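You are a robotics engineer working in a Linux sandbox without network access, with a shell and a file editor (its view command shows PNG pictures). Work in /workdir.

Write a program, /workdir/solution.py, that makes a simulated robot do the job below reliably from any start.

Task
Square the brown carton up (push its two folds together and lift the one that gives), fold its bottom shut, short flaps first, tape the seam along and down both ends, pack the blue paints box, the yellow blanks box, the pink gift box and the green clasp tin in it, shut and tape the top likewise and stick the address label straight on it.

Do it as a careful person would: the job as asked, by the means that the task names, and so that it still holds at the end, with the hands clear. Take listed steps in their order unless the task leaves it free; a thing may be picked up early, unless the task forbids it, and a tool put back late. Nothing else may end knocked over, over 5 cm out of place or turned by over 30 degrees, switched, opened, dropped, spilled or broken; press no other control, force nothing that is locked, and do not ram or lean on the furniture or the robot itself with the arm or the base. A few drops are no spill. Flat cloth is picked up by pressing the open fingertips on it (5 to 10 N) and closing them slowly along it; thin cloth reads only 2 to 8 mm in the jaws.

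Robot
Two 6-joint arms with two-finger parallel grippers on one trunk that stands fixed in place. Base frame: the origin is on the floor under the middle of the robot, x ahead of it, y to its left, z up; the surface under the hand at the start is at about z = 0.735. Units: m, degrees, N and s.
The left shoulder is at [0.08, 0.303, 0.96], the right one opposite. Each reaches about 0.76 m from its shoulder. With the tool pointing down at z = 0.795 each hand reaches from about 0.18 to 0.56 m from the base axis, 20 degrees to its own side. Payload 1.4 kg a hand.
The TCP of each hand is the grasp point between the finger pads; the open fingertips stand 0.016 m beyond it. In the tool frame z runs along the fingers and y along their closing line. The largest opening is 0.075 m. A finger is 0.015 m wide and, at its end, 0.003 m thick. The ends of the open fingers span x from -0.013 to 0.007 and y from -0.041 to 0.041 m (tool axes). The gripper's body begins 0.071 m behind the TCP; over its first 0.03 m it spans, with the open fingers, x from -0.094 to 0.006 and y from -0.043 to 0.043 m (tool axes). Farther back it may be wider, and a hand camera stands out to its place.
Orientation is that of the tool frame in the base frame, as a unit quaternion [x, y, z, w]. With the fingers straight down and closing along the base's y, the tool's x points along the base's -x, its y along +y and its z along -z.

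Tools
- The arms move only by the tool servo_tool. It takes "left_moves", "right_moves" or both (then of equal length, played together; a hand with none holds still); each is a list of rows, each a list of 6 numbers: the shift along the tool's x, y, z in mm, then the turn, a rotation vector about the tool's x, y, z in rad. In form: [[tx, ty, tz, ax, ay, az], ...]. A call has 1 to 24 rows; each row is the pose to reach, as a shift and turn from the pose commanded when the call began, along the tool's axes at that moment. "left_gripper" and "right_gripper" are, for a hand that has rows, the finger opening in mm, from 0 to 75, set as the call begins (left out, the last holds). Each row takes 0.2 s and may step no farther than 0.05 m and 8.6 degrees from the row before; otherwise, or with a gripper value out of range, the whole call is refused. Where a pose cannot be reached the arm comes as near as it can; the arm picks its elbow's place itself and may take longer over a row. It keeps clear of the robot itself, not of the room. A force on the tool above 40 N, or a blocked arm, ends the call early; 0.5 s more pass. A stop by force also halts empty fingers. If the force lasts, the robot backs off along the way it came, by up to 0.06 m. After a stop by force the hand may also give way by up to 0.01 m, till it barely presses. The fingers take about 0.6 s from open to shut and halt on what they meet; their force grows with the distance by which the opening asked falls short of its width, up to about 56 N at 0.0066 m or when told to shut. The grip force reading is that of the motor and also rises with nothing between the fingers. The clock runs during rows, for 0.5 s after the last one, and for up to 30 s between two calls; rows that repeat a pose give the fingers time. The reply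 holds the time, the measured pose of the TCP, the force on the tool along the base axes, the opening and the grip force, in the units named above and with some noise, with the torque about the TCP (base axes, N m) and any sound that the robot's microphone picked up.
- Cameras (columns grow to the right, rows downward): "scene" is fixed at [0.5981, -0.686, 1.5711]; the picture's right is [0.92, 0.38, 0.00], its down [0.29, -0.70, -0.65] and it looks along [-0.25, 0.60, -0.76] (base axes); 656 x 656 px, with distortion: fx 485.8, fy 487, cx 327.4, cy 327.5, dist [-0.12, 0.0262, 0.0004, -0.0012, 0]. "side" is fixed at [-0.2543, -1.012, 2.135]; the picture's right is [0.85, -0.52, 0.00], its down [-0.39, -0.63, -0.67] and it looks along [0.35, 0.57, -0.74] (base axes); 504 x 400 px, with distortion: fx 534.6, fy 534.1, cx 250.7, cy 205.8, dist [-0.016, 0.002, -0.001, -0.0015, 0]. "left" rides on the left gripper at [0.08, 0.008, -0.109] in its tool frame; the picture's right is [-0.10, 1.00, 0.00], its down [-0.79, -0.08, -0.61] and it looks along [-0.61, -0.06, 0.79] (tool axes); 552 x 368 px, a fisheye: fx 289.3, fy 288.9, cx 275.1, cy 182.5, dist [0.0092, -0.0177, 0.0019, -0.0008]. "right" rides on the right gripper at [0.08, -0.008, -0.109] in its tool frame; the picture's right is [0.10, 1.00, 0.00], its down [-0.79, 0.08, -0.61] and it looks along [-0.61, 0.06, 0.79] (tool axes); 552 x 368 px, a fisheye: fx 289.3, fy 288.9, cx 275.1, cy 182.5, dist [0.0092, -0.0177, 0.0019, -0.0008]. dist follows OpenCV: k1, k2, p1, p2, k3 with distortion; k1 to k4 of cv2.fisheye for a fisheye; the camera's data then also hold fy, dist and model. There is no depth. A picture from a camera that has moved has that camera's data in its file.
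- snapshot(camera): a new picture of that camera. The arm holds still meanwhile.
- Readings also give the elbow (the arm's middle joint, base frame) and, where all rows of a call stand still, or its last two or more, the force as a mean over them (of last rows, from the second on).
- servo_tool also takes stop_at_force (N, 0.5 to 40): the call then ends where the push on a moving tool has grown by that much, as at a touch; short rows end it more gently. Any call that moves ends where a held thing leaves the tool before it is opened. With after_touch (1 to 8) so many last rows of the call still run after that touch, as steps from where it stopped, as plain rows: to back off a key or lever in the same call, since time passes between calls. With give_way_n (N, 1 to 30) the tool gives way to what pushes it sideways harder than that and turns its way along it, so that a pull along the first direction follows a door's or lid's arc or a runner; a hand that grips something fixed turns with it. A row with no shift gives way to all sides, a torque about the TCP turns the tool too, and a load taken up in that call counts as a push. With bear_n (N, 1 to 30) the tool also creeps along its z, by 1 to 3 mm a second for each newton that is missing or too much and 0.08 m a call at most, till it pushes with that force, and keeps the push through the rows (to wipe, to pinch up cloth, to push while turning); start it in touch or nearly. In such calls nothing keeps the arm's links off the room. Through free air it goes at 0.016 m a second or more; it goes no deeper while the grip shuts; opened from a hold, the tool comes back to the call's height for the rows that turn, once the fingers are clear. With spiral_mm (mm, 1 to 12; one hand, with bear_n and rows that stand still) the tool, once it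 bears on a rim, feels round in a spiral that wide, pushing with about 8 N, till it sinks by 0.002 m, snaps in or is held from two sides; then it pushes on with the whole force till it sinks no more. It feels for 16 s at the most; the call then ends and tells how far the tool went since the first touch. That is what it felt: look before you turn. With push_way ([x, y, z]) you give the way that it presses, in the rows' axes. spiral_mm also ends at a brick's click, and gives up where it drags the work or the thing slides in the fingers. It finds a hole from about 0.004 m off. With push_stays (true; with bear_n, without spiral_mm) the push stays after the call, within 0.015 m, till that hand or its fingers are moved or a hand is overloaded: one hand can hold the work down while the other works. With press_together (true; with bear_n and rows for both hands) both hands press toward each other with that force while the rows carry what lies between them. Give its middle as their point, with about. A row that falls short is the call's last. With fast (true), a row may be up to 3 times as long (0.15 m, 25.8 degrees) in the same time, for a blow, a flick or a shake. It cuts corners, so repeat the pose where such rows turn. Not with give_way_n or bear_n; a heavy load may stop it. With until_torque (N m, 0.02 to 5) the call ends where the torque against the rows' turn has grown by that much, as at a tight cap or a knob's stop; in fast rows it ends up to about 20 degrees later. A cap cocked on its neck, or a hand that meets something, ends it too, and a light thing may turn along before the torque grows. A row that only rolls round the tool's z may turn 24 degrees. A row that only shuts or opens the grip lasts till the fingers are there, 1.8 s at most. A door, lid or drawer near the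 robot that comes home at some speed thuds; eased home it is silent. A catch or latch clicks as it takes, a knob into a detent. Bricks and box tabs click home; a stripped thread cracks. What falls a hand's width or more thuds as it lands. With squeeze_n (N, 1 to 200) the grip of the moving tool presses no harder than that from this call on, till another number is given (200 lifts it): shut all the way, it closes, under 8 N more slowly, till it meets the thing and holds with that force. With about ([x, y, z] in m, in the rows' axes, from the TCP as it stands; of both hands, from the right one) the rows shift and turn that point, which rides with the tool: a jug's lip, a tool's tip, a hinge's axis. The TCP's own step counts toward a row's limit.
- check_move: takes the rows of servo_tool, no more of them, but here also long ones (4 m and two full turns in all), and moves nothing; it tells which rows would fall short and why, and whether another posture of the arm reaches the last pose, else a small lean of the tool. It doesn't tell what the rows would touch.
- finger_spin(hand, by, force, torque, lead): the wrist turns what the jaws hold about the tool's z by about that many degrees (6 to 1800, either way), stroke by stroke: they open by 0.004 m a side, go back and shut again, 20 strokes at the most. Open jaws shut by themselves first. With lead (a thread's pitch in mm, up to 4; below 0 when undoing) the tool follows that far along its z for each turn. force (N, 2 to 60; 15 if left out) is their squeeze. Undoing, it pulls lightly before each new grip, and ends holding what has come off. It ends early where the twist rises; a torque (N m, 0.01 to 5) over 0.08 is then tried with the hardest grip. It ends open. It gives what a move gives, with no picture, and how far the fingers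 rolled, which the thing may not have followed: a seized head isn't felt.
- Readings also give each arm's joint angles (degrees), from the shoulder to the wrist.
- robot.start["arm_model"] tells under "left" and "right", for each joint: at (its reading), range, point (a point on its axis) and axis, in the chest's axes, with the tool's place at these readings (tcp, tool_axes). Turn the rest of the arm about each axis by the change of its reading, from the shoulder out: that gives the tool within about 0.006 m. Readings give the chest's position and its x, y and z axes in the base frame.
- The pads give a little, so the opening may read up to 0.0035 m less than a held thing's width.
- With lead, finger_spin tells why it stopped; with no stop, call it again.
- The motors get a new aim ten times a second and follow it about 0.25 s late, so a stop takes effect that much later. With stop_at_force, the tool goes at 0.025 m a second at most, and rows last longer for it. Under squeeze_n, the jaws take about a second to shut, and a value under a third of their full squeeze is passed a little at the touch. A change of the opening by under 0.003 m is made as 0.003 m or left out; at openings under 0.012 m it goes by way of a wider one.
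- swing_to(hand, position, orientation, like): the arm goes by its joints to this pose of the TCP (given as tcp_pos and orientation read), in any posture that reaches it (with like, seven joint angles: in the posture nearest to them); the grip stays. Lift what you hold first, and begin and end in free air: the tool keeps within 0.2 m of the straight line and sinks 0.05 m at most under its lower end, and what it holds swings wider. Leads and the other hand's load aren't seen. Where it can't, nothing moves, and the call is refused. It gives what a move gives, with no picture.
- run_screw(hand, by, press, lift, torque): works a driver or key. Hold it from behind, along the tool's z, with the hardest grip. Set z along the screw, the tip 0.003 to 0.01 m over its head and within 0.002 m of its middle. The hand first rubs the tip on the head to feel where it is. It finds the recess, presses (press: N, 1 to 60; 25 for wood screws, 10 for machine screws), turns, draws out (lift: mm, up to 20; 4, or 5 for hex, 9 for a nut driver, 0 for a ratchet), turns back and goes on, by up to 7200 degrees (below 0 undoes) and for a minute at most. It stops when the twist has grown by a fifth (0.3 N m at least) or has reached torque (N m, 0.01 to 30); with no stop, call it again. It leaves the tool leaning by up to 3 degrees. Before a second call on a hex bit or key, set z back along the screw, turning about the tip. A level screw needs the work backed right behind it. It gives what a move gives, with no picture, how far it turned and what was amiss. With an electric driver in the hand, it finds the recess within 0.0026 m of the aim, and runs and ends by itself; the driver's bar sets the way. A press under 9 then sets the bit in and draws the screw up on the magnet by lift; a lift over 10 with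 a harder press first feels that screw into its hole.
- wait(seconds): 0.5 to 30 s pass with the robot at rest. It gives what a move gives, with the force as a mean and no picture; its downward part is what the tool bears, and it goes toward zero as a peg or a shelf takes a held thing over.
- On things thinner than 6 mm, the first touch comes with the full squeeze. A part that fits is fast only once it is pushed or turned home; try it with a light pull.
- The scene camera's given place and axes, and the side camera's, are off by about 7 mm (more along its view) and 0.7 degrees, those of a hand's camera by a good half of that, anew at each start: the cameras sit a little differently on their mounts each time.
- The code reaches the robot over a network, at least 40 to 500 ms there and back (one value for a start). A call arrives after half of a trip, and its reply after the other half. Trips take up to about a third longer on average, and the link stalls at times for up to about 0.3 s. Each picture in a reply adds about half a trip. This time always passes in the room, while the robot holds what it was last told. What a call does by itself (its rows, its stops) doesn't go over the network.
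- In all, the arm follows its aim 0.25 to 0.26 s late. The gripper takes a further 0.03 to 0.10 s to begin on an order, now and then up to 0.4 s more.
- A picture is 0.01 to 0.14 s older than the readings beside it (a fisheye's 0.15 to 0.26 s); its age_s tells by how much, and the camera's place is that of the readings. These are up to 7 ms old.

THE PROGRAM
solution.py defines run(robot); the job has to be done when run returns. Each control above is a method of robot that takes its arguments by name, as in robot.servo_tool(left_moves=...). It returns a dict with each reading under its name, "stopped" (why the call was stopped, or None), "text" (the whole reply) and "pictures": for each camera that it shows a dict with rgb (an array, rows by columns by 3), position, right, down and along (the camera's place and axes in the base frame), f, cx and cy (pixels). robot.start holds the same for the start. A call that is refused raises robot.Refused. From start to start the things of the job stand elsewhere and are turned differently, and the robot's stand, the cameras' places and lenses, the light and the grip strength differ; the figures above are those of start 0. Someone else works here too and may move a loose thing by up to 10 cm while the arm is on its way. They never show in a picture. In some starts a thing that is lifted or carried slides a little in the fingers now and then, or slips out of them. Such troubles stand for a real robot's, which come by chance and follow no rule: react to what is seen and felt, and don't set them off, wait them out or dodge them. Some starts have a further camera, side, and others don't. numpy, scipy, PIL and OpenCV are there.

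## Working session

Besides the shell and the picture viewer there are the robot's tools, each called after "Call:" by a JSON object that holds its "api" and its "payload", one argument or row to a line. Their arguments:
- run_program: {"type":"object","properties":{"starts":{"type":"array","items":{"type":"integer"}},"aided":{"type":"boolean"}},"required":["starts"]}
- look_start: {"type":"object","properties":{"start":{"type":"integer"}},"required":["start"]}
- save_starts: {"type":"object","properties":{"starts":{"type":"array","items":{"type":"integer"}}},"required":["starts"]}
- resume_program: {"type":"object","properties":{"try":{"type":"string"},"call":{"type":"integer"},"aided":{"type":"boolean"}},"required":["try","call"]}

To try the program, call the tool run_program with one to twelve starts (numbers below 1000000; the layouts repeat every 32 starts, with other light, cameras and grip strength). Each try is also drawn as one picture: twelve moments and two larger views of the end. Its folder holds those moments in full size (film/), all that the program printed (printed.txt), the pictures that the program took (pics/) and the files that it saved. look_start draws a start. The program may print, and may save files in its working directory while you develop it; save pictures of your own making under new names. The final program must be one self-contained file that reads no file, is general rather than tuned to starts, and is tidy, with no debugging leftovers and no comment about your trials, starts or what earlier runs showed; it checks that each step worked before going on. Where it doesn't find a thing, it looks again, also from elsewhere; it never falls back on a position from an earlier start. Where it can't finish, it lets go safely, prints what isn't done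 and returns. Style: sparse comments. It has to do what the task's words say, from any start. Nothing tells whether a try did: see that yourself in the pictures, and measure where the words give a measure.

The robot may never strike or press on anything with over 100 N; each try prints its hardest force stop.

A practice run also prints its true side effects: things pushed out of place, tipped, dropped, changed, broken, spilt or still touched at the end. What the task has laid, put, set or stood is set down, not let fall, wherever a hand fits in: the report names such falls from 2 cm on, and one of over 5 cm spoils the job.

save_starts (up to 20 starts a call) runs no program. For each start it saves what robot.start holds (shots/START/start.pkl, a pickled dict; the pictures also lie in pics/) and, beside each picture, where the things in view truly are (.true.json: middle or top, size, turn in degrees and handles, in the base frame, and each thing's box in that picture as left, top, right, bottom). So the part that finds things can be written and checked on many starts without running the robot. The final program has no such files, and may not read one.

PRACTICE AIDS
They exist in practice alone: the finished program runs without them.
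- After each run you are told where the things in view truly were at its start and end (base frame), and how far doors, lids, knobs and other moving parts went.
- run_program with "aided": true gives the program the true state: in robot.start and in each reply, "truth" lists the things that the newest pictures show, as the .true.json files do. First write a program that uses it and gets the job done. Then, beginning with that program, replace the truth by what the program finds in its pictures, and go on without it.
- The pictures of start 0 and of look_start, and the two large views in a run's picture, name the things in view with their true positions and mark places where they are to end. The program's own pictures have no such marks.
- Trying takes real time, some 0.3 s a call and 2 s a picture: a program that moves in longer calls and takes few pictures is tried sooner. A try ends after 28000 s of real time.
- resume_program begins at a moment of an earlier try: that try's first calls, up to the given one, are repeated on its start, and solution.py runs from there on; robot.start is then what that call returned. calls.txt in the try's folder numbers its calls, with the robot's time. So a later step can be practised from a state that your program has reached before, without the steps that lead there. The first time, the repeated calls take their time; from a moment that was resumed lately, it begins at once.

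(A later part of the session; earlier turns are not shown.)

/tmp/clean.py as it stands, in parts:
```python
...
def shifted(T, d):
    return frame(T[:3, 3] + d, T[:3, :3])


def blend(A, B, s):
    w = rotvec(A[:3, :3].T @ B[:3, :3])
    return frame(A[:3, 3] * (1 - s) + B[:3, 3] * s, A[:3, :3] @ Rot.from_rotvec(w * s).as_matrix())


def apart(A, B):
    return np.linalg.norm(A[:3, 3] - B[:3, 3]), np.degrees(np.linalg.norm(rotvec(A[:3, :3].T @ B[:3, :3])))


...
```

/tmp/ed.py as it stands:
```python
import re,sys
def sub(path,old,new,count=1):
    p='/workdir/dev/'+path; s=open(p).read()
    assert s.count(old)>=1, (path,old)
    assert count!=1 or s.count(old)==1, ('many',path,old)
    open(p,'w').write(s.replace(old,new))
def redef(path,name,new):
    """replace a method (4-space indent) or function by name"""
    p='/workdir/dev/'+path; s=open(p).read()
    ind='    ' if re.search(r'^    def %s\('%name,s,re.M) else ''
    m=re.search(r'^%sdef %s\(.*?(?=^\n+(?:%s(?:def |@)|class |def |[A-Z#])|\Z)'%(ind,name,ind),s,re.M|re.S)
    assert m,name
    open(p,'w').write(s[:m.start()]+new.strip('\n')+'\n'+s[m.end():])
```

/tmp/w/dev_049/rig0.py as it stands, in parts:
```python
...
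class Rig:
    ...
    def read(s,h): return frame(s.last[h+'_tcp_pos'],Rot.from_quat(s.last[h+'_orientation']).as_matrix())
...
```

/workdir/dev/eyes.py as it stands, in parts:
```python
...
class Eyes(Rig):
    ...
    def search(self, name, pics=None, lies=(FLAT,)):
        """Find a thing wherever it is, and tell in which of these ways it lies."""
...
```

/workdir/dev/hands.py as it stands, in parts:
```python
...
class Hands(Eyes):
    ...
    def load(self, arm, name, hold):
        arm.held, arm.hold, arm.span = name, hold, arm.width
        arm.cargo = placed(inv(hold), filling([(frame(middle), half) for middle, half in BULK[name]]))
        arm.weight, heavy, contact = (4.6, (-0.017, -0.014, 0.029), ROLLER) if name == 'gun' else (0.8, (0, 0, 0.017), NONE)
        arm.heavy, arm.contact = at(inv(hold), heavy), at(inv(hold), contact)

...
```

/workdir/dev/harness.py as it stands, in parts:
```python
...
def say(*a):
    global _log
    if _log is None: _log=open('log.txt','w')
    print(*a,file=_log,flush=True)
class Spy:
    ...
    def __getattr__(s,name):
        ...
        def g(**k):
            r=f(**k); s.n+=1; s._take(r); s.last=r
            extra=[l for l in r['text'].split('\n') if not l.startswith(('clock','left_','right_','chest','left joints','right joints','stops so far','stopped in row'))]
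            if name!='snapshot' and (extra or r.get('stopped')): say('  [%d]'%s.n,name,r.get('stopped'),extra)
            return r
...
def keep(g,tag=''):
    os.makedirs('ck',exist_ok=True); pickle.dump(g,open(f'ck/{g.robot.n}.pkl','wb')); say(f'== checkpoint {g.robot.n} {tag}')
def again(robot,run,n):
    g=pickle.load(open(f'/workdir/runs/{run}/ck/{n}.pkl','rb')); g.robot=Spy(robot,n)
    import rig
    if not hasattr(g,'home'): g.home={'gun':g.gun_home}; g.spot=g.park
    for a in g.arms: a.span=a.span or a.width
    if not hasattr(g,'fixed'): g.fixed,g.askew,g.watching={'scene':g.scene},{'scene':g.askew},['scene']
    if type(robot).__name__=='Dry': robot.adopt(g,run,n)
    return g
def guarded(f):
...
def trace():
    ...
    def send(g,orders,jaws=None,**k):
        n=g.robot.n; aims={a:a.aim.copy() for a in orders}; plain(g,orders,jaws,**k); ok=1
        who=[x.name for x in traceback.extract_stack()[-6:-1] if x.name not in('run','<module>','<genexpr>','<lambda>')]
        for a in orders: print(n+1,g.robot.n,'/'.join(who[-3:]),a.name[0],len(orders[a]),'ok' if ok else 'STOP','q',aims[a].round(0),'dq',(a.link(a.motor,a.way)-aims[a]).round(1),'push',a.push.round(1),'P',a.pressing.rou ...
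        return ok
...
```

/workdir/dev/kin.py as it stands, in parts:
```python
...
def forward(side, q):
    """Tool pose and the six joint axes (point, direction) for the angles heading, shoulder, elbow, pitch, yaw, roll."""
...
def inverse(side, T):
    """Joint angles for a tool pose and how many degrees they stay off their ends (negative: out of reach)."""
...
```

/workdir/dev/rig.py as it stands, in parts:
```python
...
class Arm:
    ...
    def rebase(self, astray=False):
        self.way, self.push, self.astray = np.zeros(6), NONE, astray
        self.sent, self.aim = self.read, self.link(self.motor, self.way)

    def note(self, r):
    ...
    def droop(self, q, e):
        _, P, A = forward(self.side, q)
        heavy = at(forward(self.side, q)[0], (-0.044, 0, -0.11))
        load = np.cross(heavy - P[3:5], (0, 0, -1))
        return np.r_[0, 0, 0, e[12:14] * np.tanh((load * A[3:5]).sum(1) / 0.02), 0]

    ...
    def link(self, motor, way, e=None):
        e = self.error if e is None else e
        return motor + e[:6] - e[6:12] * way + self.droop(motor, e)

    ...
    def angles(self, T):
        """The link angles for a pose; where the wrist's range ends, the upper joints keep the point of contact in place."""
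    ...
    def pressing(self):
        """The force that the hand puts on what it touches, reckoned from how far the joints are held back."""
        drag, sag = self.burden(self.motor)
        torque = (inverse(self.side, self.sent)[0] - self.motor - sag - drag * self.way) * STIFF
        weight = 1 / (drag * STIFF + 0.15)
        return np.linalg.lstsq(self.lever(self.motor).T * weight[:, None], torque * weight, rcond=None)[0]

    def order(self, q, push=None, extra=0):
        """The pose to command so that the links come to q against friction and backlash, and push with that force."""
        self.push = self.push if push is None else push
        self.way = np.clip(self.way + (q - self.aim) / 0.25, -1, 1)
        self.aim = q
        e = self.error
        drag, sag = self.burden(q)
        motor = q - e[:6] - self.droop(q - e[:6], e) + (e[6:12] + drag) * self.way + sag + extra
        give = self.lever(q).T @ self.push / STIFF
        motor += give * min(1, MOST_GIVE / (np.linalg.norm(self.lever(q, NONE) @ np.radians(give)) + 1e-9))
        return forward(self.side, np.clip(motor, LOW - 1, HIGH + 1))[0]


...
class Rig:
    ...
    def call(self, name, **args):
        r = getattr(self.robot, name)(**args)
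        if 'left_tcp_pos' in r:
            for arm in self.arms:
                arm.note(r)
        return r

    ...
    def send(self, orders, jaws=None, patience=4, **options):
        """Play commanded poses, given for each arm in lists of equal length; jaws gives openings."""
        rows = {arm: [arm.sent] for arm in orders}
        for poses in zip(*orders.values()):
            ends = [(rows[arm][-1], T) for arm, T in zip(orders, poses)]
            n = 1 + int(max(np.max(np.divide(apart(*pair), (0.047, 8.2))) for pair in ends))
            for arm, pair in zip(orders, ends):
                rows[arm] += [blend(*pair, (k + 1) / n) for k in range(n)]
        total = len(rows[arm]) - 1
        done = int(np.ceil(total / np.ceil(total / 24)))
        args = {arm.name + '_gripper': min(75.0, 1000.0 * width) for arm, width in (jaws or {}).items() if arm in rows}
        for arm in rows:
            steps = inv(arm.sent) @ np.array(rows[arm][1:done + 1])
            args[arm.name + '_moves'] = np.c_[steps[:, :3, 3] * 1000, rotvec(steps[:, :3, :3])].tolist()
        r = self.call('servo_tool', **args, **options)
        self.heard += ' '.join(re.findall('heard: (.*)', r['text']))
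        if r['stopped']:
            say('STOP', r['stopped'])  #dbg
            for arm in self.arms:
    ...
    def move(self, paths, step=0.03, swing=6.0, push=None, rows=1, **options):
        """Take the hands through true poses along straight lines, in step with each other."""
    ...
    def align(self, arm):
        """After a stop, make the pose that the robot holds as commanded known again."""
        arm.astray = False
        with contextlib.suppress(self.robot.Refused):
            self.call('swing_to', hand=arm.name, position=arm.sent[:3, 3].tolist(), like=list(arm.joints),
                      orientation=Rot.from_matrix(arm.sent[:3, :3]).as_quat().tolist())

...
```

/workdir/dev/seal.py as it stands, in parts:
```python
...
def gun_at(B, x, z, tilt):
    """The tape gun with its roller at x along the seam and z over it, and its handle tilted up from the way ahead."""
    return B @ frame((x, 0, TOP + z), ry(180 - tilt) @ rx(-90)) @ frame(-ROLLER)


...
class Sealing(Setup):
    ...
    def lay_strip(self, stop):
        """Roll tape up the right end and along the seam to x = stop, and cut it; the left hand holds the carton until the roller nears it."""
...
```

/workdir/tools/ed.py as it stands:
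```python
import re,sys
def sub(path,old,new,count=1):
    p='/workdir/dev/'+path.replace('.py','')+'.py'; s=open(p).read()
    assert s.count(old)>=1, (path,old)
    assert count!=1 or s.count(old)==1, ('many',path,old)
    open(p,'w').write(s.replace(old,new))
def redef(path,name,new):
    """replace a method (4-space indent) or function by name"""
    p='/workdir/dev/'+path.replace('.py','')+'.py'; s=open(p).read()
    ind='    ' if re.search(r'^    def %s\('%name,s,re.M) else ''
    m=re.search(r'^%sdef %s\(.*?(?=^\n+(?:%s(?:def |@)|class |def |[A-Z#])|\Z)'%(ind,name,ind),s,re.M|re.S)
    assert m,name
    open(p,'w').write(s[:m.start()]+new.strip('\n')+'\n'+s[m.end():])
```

Call:
{"api": "resume_program", "payload": {
  "try": "090_start43",
  "call": 361
}}

```text
start 43: the program ran to its end; ended at 548 s after 16 calls; force stops 0; side effects: order gun is still touched; picture: runs/093_start43/film.png
truly, at the start (base frame, m): brown carton middle [0.295, 0.013, 0.737], turned -86.0 degrees; blue paints box middle [0.349, 0.197, 0.754], turned -11.0 degrees; brown carton inside top [0.251, 0.01, 0.813], turned -86.0 degrees; yellow blanks box middle [0.243, 0.219, 0.752], turned 103.0 degrees; pink gift box middle [0.292, 0.339, 0.749], turned 42.0 degrees; green clasp tin middle [0.435, -0.545, 0.752], turned 89.0 degrees; address label middle [0.591, 0.17, 0.81], turned -78.0 degrees; brown carton back wall middle [0.305, -0.136, 0.746], turned to 178.0 degrees (shut 90.0, open 0.0); brown carton back bottom flap middle [0.216, -0.142, 0.746], turned to 0.0 degrees (shut 90.0, open 0.0); brown carton right wall middle [0.307, -0.172, 0.739], turned to 2.0 degrees (shut 90.0, open 0.0); brown carton right bottom flap middle [0.222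, -0.177, 0.739], turned to -0.0 degrees (shut 90.0, open 0.0); brown carton back top flap middle [0.393, -0.131, 0.746], turned to 0.0 degrees (shut 90.0, open 0.0); brown carton front bottom flap middle [0.207, 0.007, 0.737], turned to 0.0 degrees (shut 90.0, open 0.0); brown carton left wall middle [0.293, 0.048, 0.743], turned to 2.0 degrees (shut 90.0, open 0.0); brown carton left bottom flap middle [0.208, 0.043, 0.743], turned to 0.0 degrees (shut 90.0, open 0.0); brown carton right top flap middle [0.392, -0.166, 0.739], turned to -0.0 degrees (shut 90.0, open 0.0)
truly, at the end (base frame, m): brown carton middle [0.522, 0.037, 0.861], turned 113.0 degrees; blue paints box middle [0.453, 0.37, 0.754], turned 10.0 degrees; brown carton inside top [0.452, 0.007, 0.906], turned 113.0 degrees; yellow blanks box middle [0.243, 0.222, 0.752], turned 95.0 degrees; pink gift box middle [0.292, 0.339, 0.749], turned 42.0 degrees; green clasp tin middle [0.435, -0.545, 0.752], turned 89.0 degrees; address label middle [0.591, 0.17, 0.81], turned -78.0 degrees; brown carton right bottom flap middle [0.423, 0.075, 0.907], turned to 91.5 degrees (shut 90.0, open 0.0); brown carton front bottom flap middle [0.487, 0.022, 0.912], turned to 90.0 degrees (shut 90.0, open 0.0); brown carton back bottom flap middle [0.416, -0.008, 0.912], turned to 90.4 degrees (shut 90.0, open 0.0); red tape gun middle [0.476, -0.231, 1.028], turned 121.0 degrees; brown carton right wall middle [0.408, 0.11, 0.861], turned to 89.7 degrees (shut 90.0, open 0.0); brown carton back wall middle [0.381, -0.023, 0.861], turned to 90.3 degrees (shut 90.0, open 0.0); brown carton right top flap middle [0.408, 0.11, 0.777], turned to -0.0 degrees (shut 90.0, open 0.0); brown carton front top flap middle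 [0.521, 0.037, 0.773], turned to 1.5 degrees (shut 90.0, open 0.0); brown carton left wall middle [0.495, -0.096, 0.861], turned to 89.7 degrees (shut 90.0, open 0.0)
truly, parts that move: brown carton back wall turns from 90 (shut) to 0 (open) degrees: 178 at the start, 90.3 to 178 on the way, 90.3 at the end; brown carton back bottom flap turns from 90 (shut) to 0 (open) degrees: 0 at the start, 0 to 90.5 on the way, 90.4 at the end; brown carton right wall turns from 90 (shut) to 0 (open) degrees: 2 at the start, 2 to 89.7 on the way, 89.7 at the end; brown carton right bottom flap turns from 90 (shut) to 0 (open) degrees: -0 at the start, -0 to 92.3 on the way, 91.5 at the end; brown carton back top flap turns from 90 (shut) to 0 (open) degrees: 0 at the start, 0 to 0 on the way, 0 at the end; brown carton front bottom flap turns from 90 (shut) to 0 (open) degrees: 0 at the start, 0 to 90.1 on the way, 90 at the end; brown carton left wall turns from 90 (shut) to 0 (open) degrees: 2 at the start, 2 to 89.7 on the way, 89.7 at the end; brown carton left bottom flap turns from 90 (shut) to 0 (open) degrees: 0 at the start, 0 to 92.2 on the way, 91.9 at the end
```

```bash
cd /workdir && grep -v "^STOP" runs/093_start43/log.txt | cut -c1-200 | head -50
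```

```text
back 526.5 [0.5369, -0.2359, 1.0881] [ -2.8   2.3 129.3 -47.9  26.5  19.4] cmd-meas [-0.5 -0.5 -0.5 -7.   2.   1.5] [0.035 7.578] [1.0, 0.9, -1.8]
  [364] servo_tool stopped in row 2 (right hand): the arm was blocked; the commanded pose is now the measured one []
up STOP 528.0 [0.5355, -0.2322, 1.0975] [ -2.8   1.2 127.5 -44.4  27.9  19.7] cmd-meas [-0.5 -3.1 -2.9 -5.6  0.6  1.2] [ 0.068 11.039] [-0.4, 0.4, -1.8]
  [365] servo_tool stopped in row 3 (right hand): the arm was blocked; the commanded pose is now the measured one []
up STOP 529.8 [0.5345, -0.2318, 1.0998] [ -2.7   0.4 126.3 -40.9  27.9  19.7] cmd-meas [-0.1 -2.8 -3.  -5.6  0.1  0.9] [ 0.067 10.945] [-1.1, 0.4, -1.9]
  [366] servo_tool stopped in row 3 (right hand): the arm was blocked; the commanded pose is now the measured one []
up STOP 531.5 [0.5312, -0.2315, 1.1026] [ -2.7  -0.9 125.4 -37.1  27.9  19.7] cmd-meas [-0.  -2.2 -3.3 -5.8  0.2  0.9] [ 0.067 11.047] [-0.9, 1.1, -2.1]
  [367] servo_tool stopped in row 3 (right hand): the arm was blocked; the commanded pose is now the measured one []
up STOP 533.4 [0.5315, -0.2321, 1.1108] [ -2.8  -1.5 123.7 -34.2  28.   19.7] cmd-meas [ 0.1 -2.8 -2.6 -4.9  0.2  1. ] [0.061 9.86 ] [0.6, 0.6, -2.6]
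  [368] servo_tool stopped in row 3 (right hand): the arm was blocked; the commanded pose is now the measured one []
up STOP 535.2 [0.5296, -0.2314, 1.1116] [ -2.7  -2.2 122.5 -30.5  27.9  19.7] cmd-meas [-0.1 -2.7 -3.2 -5.7  0.4  1. ] [ 0.067 10.997] [-1.1, 0.3, -2.8]
down 536.2 [0.5321, -0.23, 1.0824] [ -2.6   1.  127.5 -39.9  27.9  19.7] cmd-meas [ 0.  -0.8 -0.  -4.5  0.2  1. ] [0.023 4.843] [-0.2, -0.4, -2.1]
  [370] servo_tool stopped in row 8 (right hand): the arm was blocked; the commanded pose is now the measured one []
up STOP 539.0 [0.5308, -0.2308, 1.0884] [ -2.6   0.  126.2 -36.7  27.9  19.7] cmd-meas [ 0.  -3.3 -3.  -2.9  0.2  1. ] [0.06  8.655] [0.5, 0.6, -2.3]
  [371] servo_tool stopped in row 9 (right hand): the arm was blocked; the commanded pose is now the measured one []
up STOP 541.9 [0.5301, -0.2314, 1.1211] [ -2.7  -2.7 121.  -29.   27.9  19.6] cmd-meas [-0.  -2.5 -3.2 -3.8  0.5  1.1] [0.06  9.002] [-0.4, 0.2, -2.5]
down 542.9 [0.5349, -0.2763, 1.086] [ -9.8   1.8 125.9 -39.4  33.9  19.2] cmd-meas [-0.4 -0.8  0.2 -4.1  2.2 -0.3] [0.02 5.28] [-0.3, -0.4, -2.0]
up 544.0 [0.5328, -0.2738, 1.1029] [-10.    0.7 125.  -39.8  35.1  19.2] cmd-meas [-0.2 -3.2 -3.1  1.   1.  -0.3] [0.045 5.522] [0.1, 0.8, -7.5]
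up 545.0 [0.5335, -0.2737, 1.1122] [-10.    0.1 123.6 -38.1  35.2  19.2] cmd-meas [-0.2 -3.1 -2.7  0.7  0.9 -0.3] [0.042 5.272] [0.7, -0.1, -7.9]
down 546.3 [0.471, -0.2312, 1.0958] [ -3.8 -13.5 139.2 -39.6  29.8  20.4] cmd-meas [ 1.1 -2.7 -0.2 -2.7 -1.9  1.1] [0.031 5.226] [3.2, 0.2, -2.2]
up 547.3 [0.4739, -0.2305, 1.1096] [ -3.3 -14.1 137.  -37.8  28.7  20.5] cmd-meas [ 0.6 -2.7 -2.4  0.3 -0.8  1. ] [0.038 4.461] [0.7, -1.3, -8.3]
up 548.3 [0.4737, -0.2306, 1.1122] [ -3.3 -14.5 136.3 -36.   28.7  20.5] cmd-meas [ 0.6 -2.8 -2.8  0.1 -0.7  1. ] [0.041 5.075] [0.3, -1.8, -7.3]
real time 46
```

```bash
cd /workdir && cp -r dev old/dev8 && cat > /tmp/e.py <<'E'
exec(open('tools/ed.py').read())
sub('rig',"""        self.sent, self.aim = self.read, self.link(self.motor, self.way)
""","""        self.sent, self.asked, self.aim = self.read, self.motor, self.link(self.motor, self.way)
""")
sub('rig',"(inverse(self.side, self.sent)[0] - self.motor - sag","(self.asked - self.motor - sag")
sub('rig',"""        return forward(self.side, np.clip(motor, LOW - 1, HIGH + 1))[0]
""","""        self.asked = np.clip(motor, LOW - 1, HIGH + 1)
        return forward(self.side, self.asked)[0]
""")
sub('rig',"""        done = int(np.ceil(total / np.ceil(total / 24)))
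""","""        done = int(np.ceil(total / np.ceil(total / 22)))
        # An arm that lifts a heavy load trails so far that it would count as blocked; friction holds it when the aim is eased.
        lifting = [arm for arm in rows if arm.weight > 2 and rows[arm][done][2, 3] > rows[arm][done - 1][2, 3] + 0.0005]
        if lifting:
            for arm, poses in rows.items():
                poses[done:done + 1] = [poses[done]] * 2 + [up(poses[done], -0.014 * (arm in lifting))]
            done, total = done + 2, total + 2
""")
sub('harness',"    for a in g.arms: a.span=a.span or a.width\n","    for a in g.arms:\n        a.span=a.span or a.width\n        if not hasattr(a,'asked'): a.asked=rig.inverse(a.side,a.sent)[0]\n")
E
python3 /tmp/e.py && cat > solution.py <<'E'
import sys; sys.path.insert(0,'/workdir/dev')
from work import *
from harness import *
@guarded
def run(robot):
    g=again(robot,'089_start43',348)
    g.lay_strip(0.055)
    keep(g)
E
```

```text
(no output)
```

Call:
{"api": "resume_program", "payload": {
  "try": "089_start43",
  "call": 348,
  "aided": true
}}

```text
start 43: the program ran to its end; ended at 546 s after 19 calls; force stops 0; side effects: order gun is still touched; order gun does not stay where it was left; picture: runs/094_start43/film.png
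truly, at the start (base frame, m): brown carton middle [0.295, 0.013, 0.737], turned -86.0 degrees; blue paints box middle [0.349, 0.197, 0.754], turned -11.0 degrees; brown carton inside top [0.251, 0.01, 0.813], turned -86.0 degrees; yellow blanks box middle [0.243, 0.219, 0.752], turned 103.0 degrees; pink gift box middle [0.292, 0.339, 0.749], turned 42.0 degrees; green clasp tin middle [0.435, -0.545, 0.752], turned 89.0 degrees; address label middle [0.591, 0.17, 0.81], turned -78.0 degrees; brown carton back wall middle [0.305, -0.136, 0.746], turned to 178.0 degrees (shut 90.0, open 0.0); brown carton back bottom flap middle [0.216, -0.142, 0.746], turned to 0.0 degrees (shut 90.0, open 0.0); brown carton right wall middle [0.307, -0.172, 0.739], turned to 2.0 degrees (shut 90.0, open 0.0); brown carton right bottom flap middle [0.222, -0.177, 0.739], turned to -0.0 degrees (shut 90.0, open 0.0); brown carton back top flap middle [0.393, -0.131, 0.746], turned to 0.0 degrees (shut 90.0, open 0.0); brown carton front bottom flap middle [0.207, 0.007, 0.737], turned to 0.0 degrees (shut 90.0, open 0.0); brown carton left wall middle [0.293, 0.048, 0.743], turned to 2.0 degrees (shut 90.0, open 0.0); brown carton left bottom flap middle [0.208, 0.043, 0.743], turned to 0.0 degrees (shut 90.0, open 0.0); brown carton right top flap middle [0.392, -0.166, 0.739], turned to -0.0 degrees (shut 90.0, open 0.0)
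truly, at the end (base frame, m): brown carton middle [0.524, 0.035, 0.861], turned 115.0 degrees; blue paints box middle [0.453, 0.37, 0.754], turned 10.0 degrees; brown carton inside top [0.455, 0.003, 0.906], turned 115.0 degrees; yellow blanks box middle [0.243, 0.222, 0.752], turned 95.0 degrees; pink gift box middle [0.292, 0.339, 0.749], turned 42.0 degrees; green clasp tin middle [0.435, -0.545, 0.752], turned 89.0 degrees; address label middle [0.591, 0.17, 0.81], turned -78.0 degrees; red tape gun middle [0.473, -0.053, 1.114], turned 120.0 degrees; brown carton left bottom flap middle [0.485, -0.064, 0.907], turned to 92.0 degrees (shut 90.0, open 0.0); brown carton front bottom flap middle [0.49, 0.019, 0.912], turned to 90.4 degrees (shut 90.0, open 0.0); brown carton back bottom flap middle [0.419, -0.013, 0.912], turned to 90.4 degrees (shut 90.0, open 0.0); brown carton right wall middle [0.407, 0.104, 0.861], turned to 89.7 degrees (shut 90.0, open 0.0); brown carton right bottom flap middle [0.423, 0.07, 0.907], turned to 91.7 degrees (shut 90.0, open 0.0); brown carton left wall middle [0.501, -0.099, 0.861], turned to 89.7 degrees (shut 90.0, open 0.0); brown carton back wall middle [0.384, -0.029, 0.861], turned to 90.3 degrees (shut 90.0, open 0.0); brown carton right top flap middle [0.407, 0.104, 0.777], turned to -0.0 degrees (shut 90.0, open 0.0)
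truly, parts that move: brown carton back wall turns from 90 (shut) to 0 (open) degrees: 178 at the start, 90.2 to 178 on the way, 90.3 at the end; brown carton back bottom flap turns from 90 (shut) to 0 (open) degrees: 0 at the start, 0 to 90.5 on the way, 90.4 at the end; brown carton right wall turns from 90 (shut) to 0 (open) degrees: 2 at the start, 2 to 89.8 on the way, 89.7 at the end; brown carton right bottom flap turns from 90 (shut) to 0 (open) degrees: -0 at the start, -0 to 92.3 on the way, 91.7 at the end; brown carton back top flap turns from 90 (shut) to 0 (open) degrees: 0 at the start, 0 to 0 on the way, 0 at the end; brown carton front bottom flap turns from 90 (shut) to 0 (open) degrees: 0 at the start, 0 to 90.4 on the way, 90.4 at the end; brown carton left wall turns from 90 (shut) to 0 (open) degrees: 2 at the start, 2 to 89.7 on the way, 89.7 at the end; brown carton left bottom flap turns from 90 (shut) to 0 (open) degrees: 0 at the start, 0 to 92.2 on the way, 92 at the end
EXC aise Failure(r['stopped'].split(';')[0].split(': ')[-1])
rig.Failure: the arm was blocked
```

```bash
cd /workdir && grep -v "^STOP" runs/094_start43/log.txt | cut -c1-200 | head -50
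```

```text
351 roll [-153.75  -45.    112.      0.      0.  ] at [-149.    4.  -51.] P [-0.7  1.1  1.2]  
  [352] servo_tool None ['heard: rip']
352 roll [-123.75  -45.    112.      1.      0.  ] at [-132.   -5.  -45.] P [1.5 1.6 0.6] rip 
353 roll [-129.75  -56.    112.      0.      0.  ] at [-127.   -0.  -59.] P [-0.6  1.3  0.5]  
354 roll [-123.75  -52.    112.      2.      0.  ] at [-124.   -2.  -54.] P [1.8 1.1 0.4]  
355 roll [-123.75  -46.    112.      5.5     0.5 ] at [-120.   -2.  -47.] P [4.2 3.1 2. ]  
  [356] servo_tool None ['heard: rip']
356 roll [-123.75  -12.    112.      5.5     0.5 ] at [-120.   -4.   -9.] P [4.2 2.9 1.5] rip 
  [357] servo_tool None ['heard: rip']
357 roll [-121.75    2.    112.      3.5     0.5 ] at [-100.   -3.   20.] P [0.1 3.2 0.7] rip 
358 roll [-99.617  12.    112.      0.5    -2.   ] at [-94.  -3.  19.] P [-0.2  0.2 -2.3]  
359 roll [-94.617  12.    112.      0.5    -5.5  ] at [-93.  -3.  17.] P [ 0.3 -0.6 -5.8]  
  [360] servo_tool None ['heard: rip, rip']
360 roll [-20.   12.  100.    0.5  -5.5] at [-20.  -4.  16.] P [ 0.3  0.6 -5.2] rip, rip 
  [364] servo_tool None ['heard: rip, rip']
364 roll [55.  12.  90.   0.5 -5.5] at [60. -5. 14.] P [-0.2  2.  -4.4] rip, rip 
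  [365] servo_tool None ['heard: rip']
365 roll [ 58.  12. 115.   0.  -3.] at [53. -4. 17.] P [ 0.6 -0.4 -3.4] rip 
366 roll [ 58.  12. 126.   0.  -3.] at [55. -4. 16.] P [ 0.8 -0.7 -3.5]  
  [367] servo_tool stopped in row 7 (right hand): the arm was blocked; the commanded pose is now the measured one ['heard: snap']
Traceback (most recent call last):
  File "/workdir/dev/harness.py", line 80, in run
    try: f(robot)
         ~^^^^^^^
  File "solution.py", line 7, in run
    g.lay_strip(0.055)
    ~~~~~~~~~~~^^^^^^^
  File "/workdir/dev/seal.py", line 269, in lay_strip
    roll(stop - 0.02, 0.09, 110)
    ~~~~^^^^^^^^^^^^^^^^^^^^^^^^
  File "/workdir/dev/seal.py", line 231, in roll
    self.move(goals, push=push, **options)
    ~~~~~~~~~^^^^^^^^^^^^^^^^^^^^^^^^^^^^^
  File "/workdir/dev/rig.py", line 304, in move
    self.send(orders, **options)
    ~~~~~~~~~^^^^^^^^^^^^^^^^^^^
  File "/workdir/dev/harness.py", line 89, in send
    n=g.robot.n; aims={a:a.aim.copy() for a in orders}; plain(g,orders,jaws,**k); ok=1
                                                        ~~~~~^^^^^^^^^^^^^^^^^^^
  File "/workdir/dev/rig.py", line 274, in send
    raise Failure(r['stopped'].split(';')[0].split(': ')[-1])
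rig.Failure: the arm was blocked

real time 72
```

```bash
cd /workdir && grep "lay_strip.* r " runs/094_start43/trace.txt | cut -c1-190 | tail -8; for r in 089_start49 089_start51 089_start63; do grep "lay_strip.* r " runs/$r/trace.txt | sed -n '1p;15,16p' | cut -c1-190; done; python3 - <<'E'
import sys; sys.path.insert(0,'dev')
from work import *
import pickle
g=pickle.load(open('runs/089_start43/ck/348.pkl','rb')); R=g.R
print(R.error.round(2))
for r in ('089_start49','089_start51','089_start63'):
    import glob
    f=sorted(glob.glob(f'runs/{r}/ck/*.pkl'))[1]; print(r,pickle.load(open(f,'rb')).R.error.round(2))
B=g.box
for x,z,t in ((-0.164,0.02,115),(-0.124,-0.012,112),(0.035,0.09,110),(0.035,0.05,110),(0.035,0.05,126),(0.035,0.09,126)):
    for dz in (-0.02,0):
        q=R.angles(gun_at(B,x,z+dz,t)@R.hold); T=R.order(q,NONE)
    m=forward(-1,q-R.error[:6]-R.droop(q,R.error)+R.error[6:12]*R.way)[0]
    print(x,z,t,q.round(),(T-m)[:3,3].round(3),apart(T,m), m[:3,3].round(3))
E
```

```text
356 356 lay_strip/roll/move r 5 ok q [  3.   3. 128. -41.  21.  20.] dq [ 0.4  0.4 -0.4 -0.8  0.1  0.4] push [-2.2  5.   0.5] P [-4.4  2.6  1.5] F [ 3.8 -3.1 -5.4] w 0.0219
357 357 lay_strip/roll/move r 3 ok q [  3.   1. 126. -38.  21.  20.] dq [ 1.3 -0.6 -0.6 -1.1  1.3  2.9] push [-1.4  3.2  0.5] P [-2.9 -1.2  0.7] F [ 2.3  0.3 -2.8] w 0.0219
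358 358 lay_strip/roll/move r 4 ok q [  7.  -1. 126. -35.  17.  20.] dq [ 0.2  0.2 -0.8 -0.2  0.7  1. ] push [-0.2  0.5 -2. ] P [-0.1 -0.3 -2.3] F [ 1.  -0.3 -5.1] w 0.0219
359 359 lay_strip/roll/move r 2 ok q [  8.  -2. 126. -35.  16.  20.] dq [ 0.1  0.3 -1.   0.2  0.5  0.2] push [-0.2  0.5 -5.5] P [ 0.4  0.5 -5.8] F [4.1 0.2 0.9] w 0.0219
360 360 lay_strip/roll/move r 13 ok q [ 30.  -6. 125. -30.  -6.   8.] dq [-0.2  0.2 -0.2 -0.8  0.3  0.1] push [-0.2  0.5 -5.5] P [-0.7  0.  -5.2] F [ 0.4 -1.4 -1.2] w 0.0219
364 364 lay_strip/roll/move r 13 ok q [ 49.   1. 117. -28. -25.  -2.] dq [ 0.1  0.5  0.  -1.5  0.3  0.3] push [-0.2  0.5 -5.5] P [-1.7 -1.  -4.4] F [ 0.3 -1.6  3.4] w 0.0219
365 365 lay_strip/roll/move r 5 ok q [ 34.  -3. 129. -36. -10.  23.] dq [ 0.1 -0.5 -0.2 -0.1 -0.9 -0.9] push [-0.  0. -3.] P [ 0.1  0.7 -3.4] F [ 3.9  2.2 -0.6] w 0.0219
366 366 lay_strip/roll/move r 2 ok q [ 27.  -1. 134. -43.  -3.  34.] dq [-0.2 -0.2 -0.6  0.2 -0.3 -0.4] push [-0.  0. -3.] P [ 0.3  1.  -3.5] F [-0.6  0.1  0.9] w 0.0219
266 266 tape_end/lay_strip/travel r 16 ok q [ -5.   8. 116. -34.  29.  26.] dq [ 0.2 -0.1 -0.3  0.8 -0.3 -1.3] push [0. 0. 0.] P [-0.7 -0.4  1.6] F [ 4.6  0.7 -3. ] w 0.0218
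283 283 lay_strip/roll/move r 4 ok q [ 31.  -5. 110. -16.  -7.  18.] dq [ 0.6 -0.7 -1.  -2.8  0.1  0.7] push [0. 0. 0.] P [-0.3 -1.2 -1.1] F [-1.2 -0.2 -5.5] w 0.0218
378 378 tape_end/lay_strip/travel r 16 ok q [ -5.   4. 121. -35.  28.  25.] dq [-0.3 -0.1 -0.5  1.3  0.3 -1.4] push [0. 0. 0.] P [0.9 1.3 0.3] F [ 5.7 -0.3 -3. ] w 0.0218
343 343 tape_end/lay_strip/travel r 23 ok q [ -9.   0. 125. -35.  35.  25.] dq [ 0.1  0.1 -0.  -0.3 -0.2 -1.3] push [0. 0. 0.] P [-0.9 -0.3  1.3] F [ 4.9  0.  -2.5] w 0.0219
360 360 lay_strip/roll/move r 2 ok q [ 26. -10. 143. -43.  -0.  36.] dq [ 0.2 -0.2 -0.2 -0.2 -0.8 -0.8] push [-0.  0. -3.] P [-1.  -1.2 -2.1] F [-0.2  0.   2.5] w 0.0219
361 361 lay_strip/roll/move r 4 ok q [ 32. -16. 120. -13.  -6.  20.] dq [ 0.5 -1.  -1.  -2.3  0.   1. ] push [0. 0. 0.] P [ 0.5 -0.1 -1.9] F [ 0.9 -0.6 -5.8] w 0.0219
278 279 tape_end/lay_strip/travel r 22 ok q [ -5.   4. 121. -35.  30.  25.] dq [ 0.2 -0.9  0.3  0.8 -0.  -1.2] push [0. 0. 0.] P [-0.5 -0.3  1.2] F [ 4.2  0.  -3.2] w 0.0219
296 296 lay_strip/roll/move r 4 ok q [ 33.  -9. 114. -15.  -8.  19.] dq [ 0.2 -1.  -0.8 -1.3 -0.3  0.3] push [0. 0. 0.] P [ 0.9  1.1 -2. ] F [ 0.3 -1.3 -6.7] w 0.0219
388 389 tape_end/lay_strip/travel r 22 ok q [ -5.   0. 124. -34.  28.  25.] dq [ 0.5 -0.4 -0.1  0.9 -0.4 -1.5] push [0. 0. 0.] P [-1.6 -1.4  2.5] F [ 5.   1.1 -2.9] w 0.0219
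[-0.2   0.41  0.26  4.93 -0.48  1.67  0.24  0.08  0.07  0.16  0.07  0.13  0.22  0.01  8.32 -2.24 -1.76 -0.47 -0.58  0.67  1.85 -1.54 -0.01 -0.06 -0.04]
089_start49 [-0.31 -0.17  0.82  0.23 -0.02  0.5   0.19  0.11  0.03 -0.11  0.19  0.08  0.28  0.15 -3.13  2.16  2.35 -0.12 -0.01  0.13  3.59  1.98 -0.05 -0.2  -0.15]
089_start51 [-0.03  0.85  0.5   0.71 -0.59  1.21  0.19  0.09  0.06  0.08  0.13  0.12  0.15 -0.06  2.3  -2.71  1.09 -0.2  -0.91  0.23  5.01  0.48 -0.21 -0.07 -0.05]
089_start63 [-1.1   0.43  0.77  0.64  1.53  1.14  0.21  0.08  0.08  0.1   0.06  0.08  0.18 -0.07  7.09 -1.1  -0.22 -0.44 -0.75  1.51  5.28  8.92 -0.25 -0.06 -0.07]
-0.164 0.02 115 [ -5.   5. 119. -35.  29.  26.] [-0.009  0.007  0.065] (np.float64(0.06572209939014642), np.float64(9.306546093811686)) [ 0.557 -0.242  1.12 ]
-0.124 -0.012 112 [  3.   3. 128. -41.  21.  23.] [-0.003  0.001  0.066] (np.float64(0.06617089621074612), np.float64(10.249039427286599)) [ 0.538 -0.198  1.095]
0.035 0.09 110 [ 32.  -7. 112. -15.  -8.  21.] [-0.014 -0.008  0.073] (np.float64(0.07526553320507134), np.float64(11.102628796604698)) [ 0.469 -0.048  1.205]
0.035 0.05 110 [ 32.  -6. 121. -24.  -8.  21.] [-0.01  -0.006  0.073] (np.float64(0.07421865412713786), np.float64(11.07297213754194)) [ 0.469 -0.048  1.165]
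0.035 0.05 126 [ 22.  -5. 128. -34.   1.  37.] [-0.008 -0.002  0.072] (np.float64(0.072176798230497), np.float64(11.006546502313203)) [ 0.488 -0.09   1.13 ]
0.035 0.09 126 [ 22.  -7. 121. -24.   1.  37.] [-0.012 -0.004  0.073] (np.float64(0.07385127760692696), np.float64(11.076801869188515)) [ 0.488 -0.091  1.17 ]
```

```bash
cd /workdir && python3 - <<'E'
import sys; sys.path.insert(0,'dev')
from work import *
import pickle,glob,re
for d in sorted(glob.glob('runs/0[5-9]*')):
    fs=sorted(glob.glob(d+'/ck/*.pkl'))
    try: t=open(d+'/trace.txt').read(); g=pickle.load(open(fs[0],'rb'))
    except Exception as e: continue
    lifts=[l for l in t.split('\n') if 'lay_strip/roll/move r' in l and 'push [0. 0. 0.]' in l and re.search(r'q \[ *[23]\d',l)]
    if lifts: print(d[5:],'R',g.R.error[:6].round(1),g.R.error[12:14].round(1),'L',g.L.error[:6].round(1),len(lifts),re.search(r'dq \[.*?\]',lifts[0])[0], open(d+'/log.txt').read().count('was blocked;'))
E
```

```text
063_start58 R [-0.6  0.6  0.5  1.1  1.   0.5] [-0.2  0.1] L [-1.1  0.4  0.1 -2.1  3.   1.6] 1 dq [-0.1 -0.9 -0.6 -2.8  0.6  1. ] 0
064_start58 R [-0.6  0.6  0.5  1.1  1.   0.5] [-0.2  0.1] L [-1.1  0.4  0.1 -2.1  3.   1.6] 1 dq [-0.1 -1.3 -2.4 -1.   0.7  1.6] 0
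065_start64 R [-0.6  0.7  0.2 -0.9  2.1 -0.9] [-0.2  0.1] L [-0.2  0.6  0.1  0.1  0.3 -3.1] 3 dq [ 0.1 -0.6 -1.  -2.8  0.2  1. ] 0
065_start76 R [ 0.  -0.   0.6 -2.9  0.7  0.5] [0.1 0.2] L [ 0.6  0.6  0.4  0.5 -1.4  4.1] 1 dq [ 0.4 -1.  -1.3 -1.3 -0.2  0.4] 0
068_start76 R [ 0.1  0.2  0.3 -2.8  0.7  0.5] [0.2 0.3] L [ 0.6  0.6  0.8  0.2 -1.4  4. ] 2 dq [-0.1 -1.1 -0.4 -3.2  0.4  0.9] 0
068_start93 R [-0.3  0.9  0.2  1.5  0.8  1.1] [-0.   0.2] L [ 0.2  0.7  0.8  1.4 -0.3  1. ] 1 dq [-0.1 -0.7 -1.5 -2.1  0.8  1.3] 0
069_start71 R [ 0.1  0.8 -0.4 -2.6  0.6  1.2] [-0.3  0.1] L [ 1.   0.7 -0.7  3.7 -2.1 -1.9] 3 dq [-0.3 -0.2 -2.  -2.3  0.6  0.8] 0
069_start93 R [-0.2  0.7  0.3  1.4  0.7  1.2] [0.2 0.1] L [ 0.   0.7  0.8  1.4 -0.2  0.8] 2 dq [-0.2 -0.7 -1.5 -2.1  0.8  1.2] 0
069_start98 R [0.5 0.6 1.4 1.1 0.9 2.6] [-0.2 -0. ] L [-0.4  0.6  2.1  1.4  0.6 -0.6] 3 dq [ 0.2 -0.9 -0.9 -2.7  0.1  1.1] 0
072_start104 R [ 0.3  0.4  0.4 -0.  -1.5 -0. ] [ 0.1 -0.1] L [ 0.   0.7 -0.5 -0.8 -1.3 -6.3] 4 dq [-0.  -0.7 -1.1 -2.8  0.5  1. ] 0
072_start99 R [ 0.7  0.3  0.1 -2.6  0.3  0.4] [-0.2 -0.1] L [ 0.9  1.1  0.4  4.3 -0.7  0.5] 3 dq [-0.3 -0.5 -1.4 -2.6  0.6  1. ] 0
075_start102 R [ 0.4 -0.1  1.2 -1.9 -2.2 -1. ] [-0.1  0.1] L [-0.2  1.2 -1.5  2.  -1.  -2.5] 1 dq [ 0.1 -0.6 -1.1 -2.5  0.4  0.9] 0
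075_start201 R [-0.2  0.4  0.7 -0.4 -1.   3.6] [-0.1  0.1] L [-0.8  0.5 -0.2 -0.5  1.   2.8] 4 dq [ 0.2 -0.2 -1.4 -1.7 -0.3  0.7] 0
075_start210 R [-0.   0.3  0.4  1.  -1.  -2.5] [-0.1 -0. ] L [-0.4  1.3 -1.1 -1.1  0.5 -1.2] 3 dq [ 0.1 -0.7 -1.4 -2.8  0.3  0.9] 0
075_start225 R [-0.1  0.2  0.2 -2.8 -0.2  0.7] [-0.4  0.1] L [-0.1  0.9 -1.3 -0.1  1.4  0.7] 3 dq [-0.1 -0.9 -0.9 -1.2  0.3  0.4] 0
079_start102 R [ 0.4 -0.1  1.2 -1.9 -2.2 -1. ] [-0.1  0.1] L [-0.2  1.2 -1.5  2.  -1.  -2.5] 1 dq [ 0.7 -0.4 -0.9 -3.  -0.1  1. ] 0
082_start132 R [ 0.5  0.4 -0.  -1.7 -0.5  2.5] [0.1 0. ] L [ 0.6  0.8  0.4  5.3 -1.1 -1.6] 1 dq [-0.3 -0.7 -1.3 -2.8  0.7  0.8] 0
082_start138 R [-0.3  1.4  0.9  3.1  0.9  5. ] [-0.  -0.1] L [-0.3  0.4 -0.3  0.1  0.4 -4.4] 4 dq [ 0.3 -1.1 -0.9 -2.5  0.3  0.8] 0
082_start141 R [0.1 0.9 0.3 1.1 0.1 2.3] [ 0.1 -0.2] L [-0.   0.3 -0.   0.7  0.3 -1.4] 4 dq [ 0.1 -0.  -2.2 -2.3  0.4  0.7] 0
088_start132 R [ 0.5  0.4 -0.  -1.7 -0.5  2.5] [0.1 0. ] L [ 0.6  0.8  0.4  5.3 -1.1 -1.6] 1 dq [-0.4 -0.7 -1.6 -2.6  0.6  1. ] 0
089_start49 R [-0.3 -0.2  0.8  0.2 -0.   0.5] [0.3 0.2] L [ 0.6  0.6 -0.2  4.6  1.2  1. ] 2 dq [ 0.6 -0.7 -1.  -2.8  0.1  0.7] 0
089_start51 R [-0.   0.9  0.5  0.7 -0.6  1.2] [ 0.1 -0.1] L [-0.4  0.9 -0.5  0.3  1.3 -1.9] 3 dq [ 0.5 -1.  -1.  -2.3  0.   1. ] 0
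089_start63 R [-1.1  0.4  0.8  0.6  1.5  1.1] [ 0.2 -0.1] L [-0.1  0.6 -0.5 -2.7  0.7 -1.8] 3 dq [ 0.2 -1.  -0.8 -1.3 -0.3  0.3] 0
```

```bash
cd /workdir && python3 - <<'E'
import re
s=open('dev/harness.py').read()
s=s.replace("'F',a.force,'w',a.width","'F',a.force,'lag',round(1000*rig.apart(a.sent,a.read)[0]),'w',a.width")
s=s.replace("say('  [%d]'%s.n,name,r.get('stopped'),extra)","say('  [%d]'%s.n,name,r.get('stopped'),extra,*(['of',len(k.get('left_moves') or k.get('right_moves') or [])] if r.get('stopped') else []))")
open('dev/harness.py','w').write(s)
E
cat > solution.py <<'E'
import sys; sys.path.insert(0,'/workdir/dev')
from work import *
from harness import *
@guarded
def run(robot):
    g=again(robot,'089_start43',348); R=g.R
    try: g.lay_strip(0.055)
    except Failure: say('stop',R.read[:3,3],R.motor.round(1))
    g.align(R)
    def go(t,d,**k):
        try: g.move({R:shifted(R.goal,d)},**k); say(t,R.read[:3,3],R.motor.round(1),'cmd-meas',(inverse(-1,R.sent)[0]-R.motor).round(1),vec(*apart(R.sent,R.read)).round(3),R.force)
        except Failure as e: say(t+' STOP',R.read[:3,3],R.motor.round(1)); g.align(R)
    for step in (0.03,0.01):
        go('down',(0,0,-0.05))
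        go('up',(0,0,0.05),step=step)
E
```

```text
(no output)
```

Call:
{"api": "resume_program", "payload": {
  "try": "089_start43",
  "call": 348
}}

```text
start 43: the program ran to its end; ended at 558 s after 28 calls; force stops 0; side effects: order gun is still touched; order gun does not stay where it was left; picture: runs/095_start43/film.png
truly, at the start (base frame, m): brown carton middle [0.295, 0.013, 0.737], turned -86.0 degrees; blue paints box middle [0.349, 0.197, 0.754], turned -11.0 degrees; brown carton inside top [0.251, 0.01, 0.813], turned -86.0 degrees; yellow blanks box middle [0.243, 0.219, 0.752], turned 103.0 degrees; pink gift box middle [0.292, 0.339, 0.749], turned 42.0 degrees; green clasp tin middle [0.435, -0.545, 0.752], turned 89.0 degrees; address label middle [0.591, 0.17, 0.81], turned -78.0 degrees; brown carton back wall middle [0.305, -0.136, 0.746], turned to 178.0 degrees (shut 90.0, open 0.0); brown carton back bottom flap middle [0.216, -0.142, 0.746], turned to 0.0 degrees (shut 90.0, open 0.0); brown carton right wall middle [0.307, -0.172, 0.739], turned to 2.0 degrees (shut 90.0, open 0.0); brown carton right bottom flap middle [0.222, -0.177, 0.739], turned to -0.0 degrees (shut 90.0, open 0.0); brown carton back top flap middle [0.393, -0.131, 0.746], turned to 0.0 degrees (shut 90.0, open 0.0); brown carton front bottom flap middle [0.207, 0.007, 0.737], turned to 0.0 degrees (shut 90.0, open 0.0); brown carton left wall middle [0.293, 0.048, 0.743], turned to 2.0 degrees (shut 90.0, open 0.0); brown carton left bottom flap middle [0.208, 0.043, 0.743], turned to 0.0 degrees (shut 90.0, open 0.0); brown carton right top flap middle [0.392, -0.166, 0.739], turned to -0.0 degrees (shut 90.0, open 0.0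)
truly, at the end (base frame, m): brown carton middle [0.524, 0.035, 0.861], turned 115.0 degrees; blue paints box middle [0.453, 0.37, 0.754], turned 10.0 degrees; brown carton inside top [0.455, 0.003, 0.906], turned 115.0 degrees; yellow blanks box middle [0.243, 0.222, 0.752], turned 95.0 degrees; pink gift box middle [0.292, 0.339, 0.749], turned 42.0 degrees; green clasp tin middle [0.435, -0.545, 0.752], turned 89.0 degrees; address label middle [0.591, 0.17, 0.81], turned -78.0 degrees; red tape gun middle [0.453, -0.065, 1.073], turned 146.0 degrees; brown carton left bottom flap middle [0.485, -0.064, 0.907], turned to 92.0 degrees (shut 90.0, open 0.0); brown carton back bottom flap middle [0.419, -0.013, 0.912], turned to 90.4 degrees (shut 90.0, open 0.0); brown carton front bottom flap middle [0.49, 0.019, 0.912], turned to 90.4 degrees (shut 90.0, open 0.0); brown carton right bottom flap middle [0.423, 0.07, 0.907], turned to 91.6 degrees (shut 90.0, open 0.0); brown carton left wall middle [0.501, -0.099, 0.861], turned to 89.7 degrees (shut 90.0, open 0.0); brown carton back wall middle [0.384, -0.029, 0.861], turned to 90.3 degrees (shut 90.0, open 0.0); brown carton right wall middle [0.407, 0.104, 0.861], turned to 89.7 degrees (shut 90.0, open 0.0); brown carton right top flap middle [0.408, 0.104, 0.777], turned to -0.0 degrees (shut 90.0, open 0.0)
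truly, parts that move: brown carton back wall turns from 90 (shut) to 0 (open) degrees: 178 at the start, 90.2 to 178 on the way, 90.3 at the end; brown carton back bottom flap turns from 90 (shut) to 0 (open) degrees: 0 at the start, 0 to 90.5 on the way, 90.4 at the end; brown carton right wall turns from 90 (shut) to 0 (open) degrees: 2 at the start, 2 to 89.8 on the way, 89.7 at the end; brown carton right bottom flap turns from 90 (shut) to 0 (open) degrees: -0 at the start, -0 to 92.3 on the way, 91.6 at the end; brown carton back top flap turns from 90 (shut) to 0 (open) degrees: 0 at the start, 0 to 0 on the way, 0 at the end; brown carton front bottom flap turns from 90 (shut) to 0 (open) degrees: 0 at the start, 0 to 90.4 on the way, 90.4 at the end; brown carton left wall turns from 90 (shut) to 0 (open) degrees: 2 at the start, 2 to 89.7 on the way, 89.7 at the end; brown carton left bottom flap turns from 90 (shut) to 0 (open) degrees: 0 at the start, 0 to 92.2 on the way, 92 at the end
```

```bash
cd /workdir && grep -v "^STOP" runs/095_start43/log.txt | cut -c1-200 | tail -12;  grep " r " runs/095_start43/trace.txt | sed -e 's/push.*F/F/' | cut -c1-190 | tail -24
```

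```text
366 roll [ 58.  12. 126.   0.  -3.] at [54. -4. 17.] P [ 0.9 -0.8 -3.4]  
  [367] servo_tool stopped in row 7 (right hand): the arm was blocked; the commanded pose is now the measured one ['heard: snap'] of 7
stop [ 0.467 -0.049  1.201] [ 33.1  -8.2 112.  -18.9  -8.3  16.3]
  [369] servo_tool stopped in row 2 (right hand): the arm was blocked; the commanded pose is now the measured one [] of 2
down STOP [ 0.468 -0.047  1.131] [ 33.2  -6.1 122.3 -27.4  -8.4  16.6]
  [371] servo_tool stopped in row 6 (right hand): the arm was blocked; the commanded pose is now the measured one [] of 6
up STOP [ 0.465 -0.051  1.183] [ 32.9  -8.4 112.1 -14.6  -8.2  16.9]
  [373] servo_tool stopped in row 2 (right hand): the arm was blocked; the commanded pose is now the measured one [] of 2
down STOP [ 0.463 -0.05   1.129] [ 33.2  -7.1 123.  -26.5  -8.4  17.3]
  [375] servo_tool stopped in row 8 (right hand): the arm was blocked; the commanded pose is now the measured one [] of 8
up STOP [ 0.462 -0.052  1.174] [ 32.9  -8.7 112.6 -13.   -8.1  17.7]
real time 99
350 350 travel/send/send r 14 ok q [ -5.   5. 119. -35.  29.  26.] dq [ 0.1  0.8 -0.4 -2.8  0.5  0.1] F [-0.7  0.  -0.7] lag 30 w 0.0219
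349 350 lay_strip/travel r 19 ok q [ -5.   5. 119. -35.  29.  26.] dq [ 0.1  0.8 -0.4 -2.8  0.5  0.1] F [-0.7  0.  -0.7] lag 30 w 0.0219
351 351 lay_strip/roll/move r 3 ok q [ -2.   9. 130. -49.  26.  23.] dq [ 0.2  0.4  0.1  1.  -0.1  0.2] F [-0.3 -0.8 -2. ] lag 36 w 0.0219
352 352 lay_strip/roll/move r 4 ok q [  3.   7. 132. -50.  21.  23.] dq [-0.1  0.  -0.3 -0.6 -0.5 -1.3] F [ 5.8 -1.5 -4.8] lag 49 w 0.0219
353 353 lay_strip/roll/move r 2 ok q [  2.   9. 133. -52.  22.  20.] dq [ 0.1  0.8 -0.1 -0.7  0.4  0.5] F [ 0.7  0.3 -1.7] lag 32 w 0.0219
354 354 lay_strip/roll/move r 2 ok q [  3.   8. 133. -51.  21.  20.] dq [ 0.1  0.6 -0.1 -0.5  0.1 -0.1] F [ 6.1 -2.3 -5.9] lag 41 w 0.0219
355 355 lay_strip/roll/move r 3 ok q [  3.   7. 133. -50.  21.  20.] dq [ 0.4  0.3 -0.1 -0.6  0.1  0.1] F [ 0.8 -5.2 -4.6] lag 52 w 0.0219
356 356 lay_strip/roll/move r 5 ok q [  3.   3. 128. -41.  21.  20.] dq [ 0.4  0.2 -0.5 -0.3  0.1  0.3] F [ 3.6 -4.6 -4.1] lag 51 w 0.0219
357 357 lay_strip/roll/move r 3 ok q [  3.   1. 126. -38.  21.  20.] dq [ 0.8 -0.5 -0.5 -1.5  0.2  1.9] F [ 2.7 -1.6 -2.1] lag 40 w 0.0219
358 358 lay_strip/roll/move r 3 ok q [  7.  -1. 126. -35.  17.  20.] dq [ 0.2  0.2 -0.7 -0.5  1.   1.1] F [ 1.5 -0.2 -4.2] lag 41 w 0.0219
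359 359 lay_strip/roll/move r 2 ok q [  8.  -2. 126. -35.  16.  20.] dq [ 0.   0.1 -0.8  0.1  0.6  0.3] F [ 4.6 -0.7  0.2] lag 8 w 0.0219
360 360 lay_strip/roll/move r 13 ok q [ 30.  -6. 125. -30.  -6.   8.] dq [-0.1  0.2 -0.1 -1.1  0.1  0.1] F [ 0.6 -0.5 -1.5] lag 4 w 0.0219
364 364 lay_strip/roll/move r 13 ok q [ 49.   1. 117. -28. -25.  -2.] dq [ 0.2  0.5 -0.2 -1.3  0.1  0.1] F [-0.6 -1.8  3.4] lag 29 w 0.0219
365 365 lay_strip/roll/move r 5 ok q [ 34.  -3. 129. -36. -10.  23.] dq [ 0.1 -0.5 -0.2 -0.1 -1.1 -0.8] F [3.  2.2 0.7] lag 17 w 0.0219
366 366 lay_strip/roll/move r 2 ok q [ 27.  -1. 134. -43.  -3.  34.] dq [-0.2 -0.4 -0.7  0.6 -0.5 -0.5] F [0.1 0.2 1. ] lag 2 w 0.0219
```

```bash
cd /workdir && cat > solution.py <<'E'
import sys; sys.path.insert(0,'/workdir/dev')
from work import *
from harness import *
@guarded
def run(robot):
    g=again(robot,'089_start43',348); R=g.R
    try: g.lay_strip(0.055)
    except Failure: say('stop',R.read[:3,3],R.motor.round(1),'asked',R.asked)
    def st(t,cmd): say(t,R.read[:3,3],R.motor.round(1),'cmd-meas',(inverse(-1,cmd)[0]-R.motor).round(1),vec(*apart(cmd,R.read)).round(3),R.force,g.robot.last['clock'])
    g.align(R); st('aligned',R.sent); say(g.robot.last['text'][-300:])
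    def go(t,d,n):
        cmd=shifted(R.sent,d)
        rows=[inv(R.sent)@blend(R.sent,cmd,(k+1)/n) for k in range(n)]
        r=g.call('servo_tool',right_moves=[[*(T[:3,3]*1000),0,0,0] for T in rows])
        st(t+(' STOP' if r['stopped'] else ''),cmd); R.sent=cmd
        if r['stopped']: R.rebase(); g.align(R); st('aligned',R.sent)
    go('stay',(0,0,0),2)
    for k in range(7): go('up',(0,0,0.01),2)
    for k in range(3): go('down',(0,0,-0.02),1)
E
```

```text
(no output)
```

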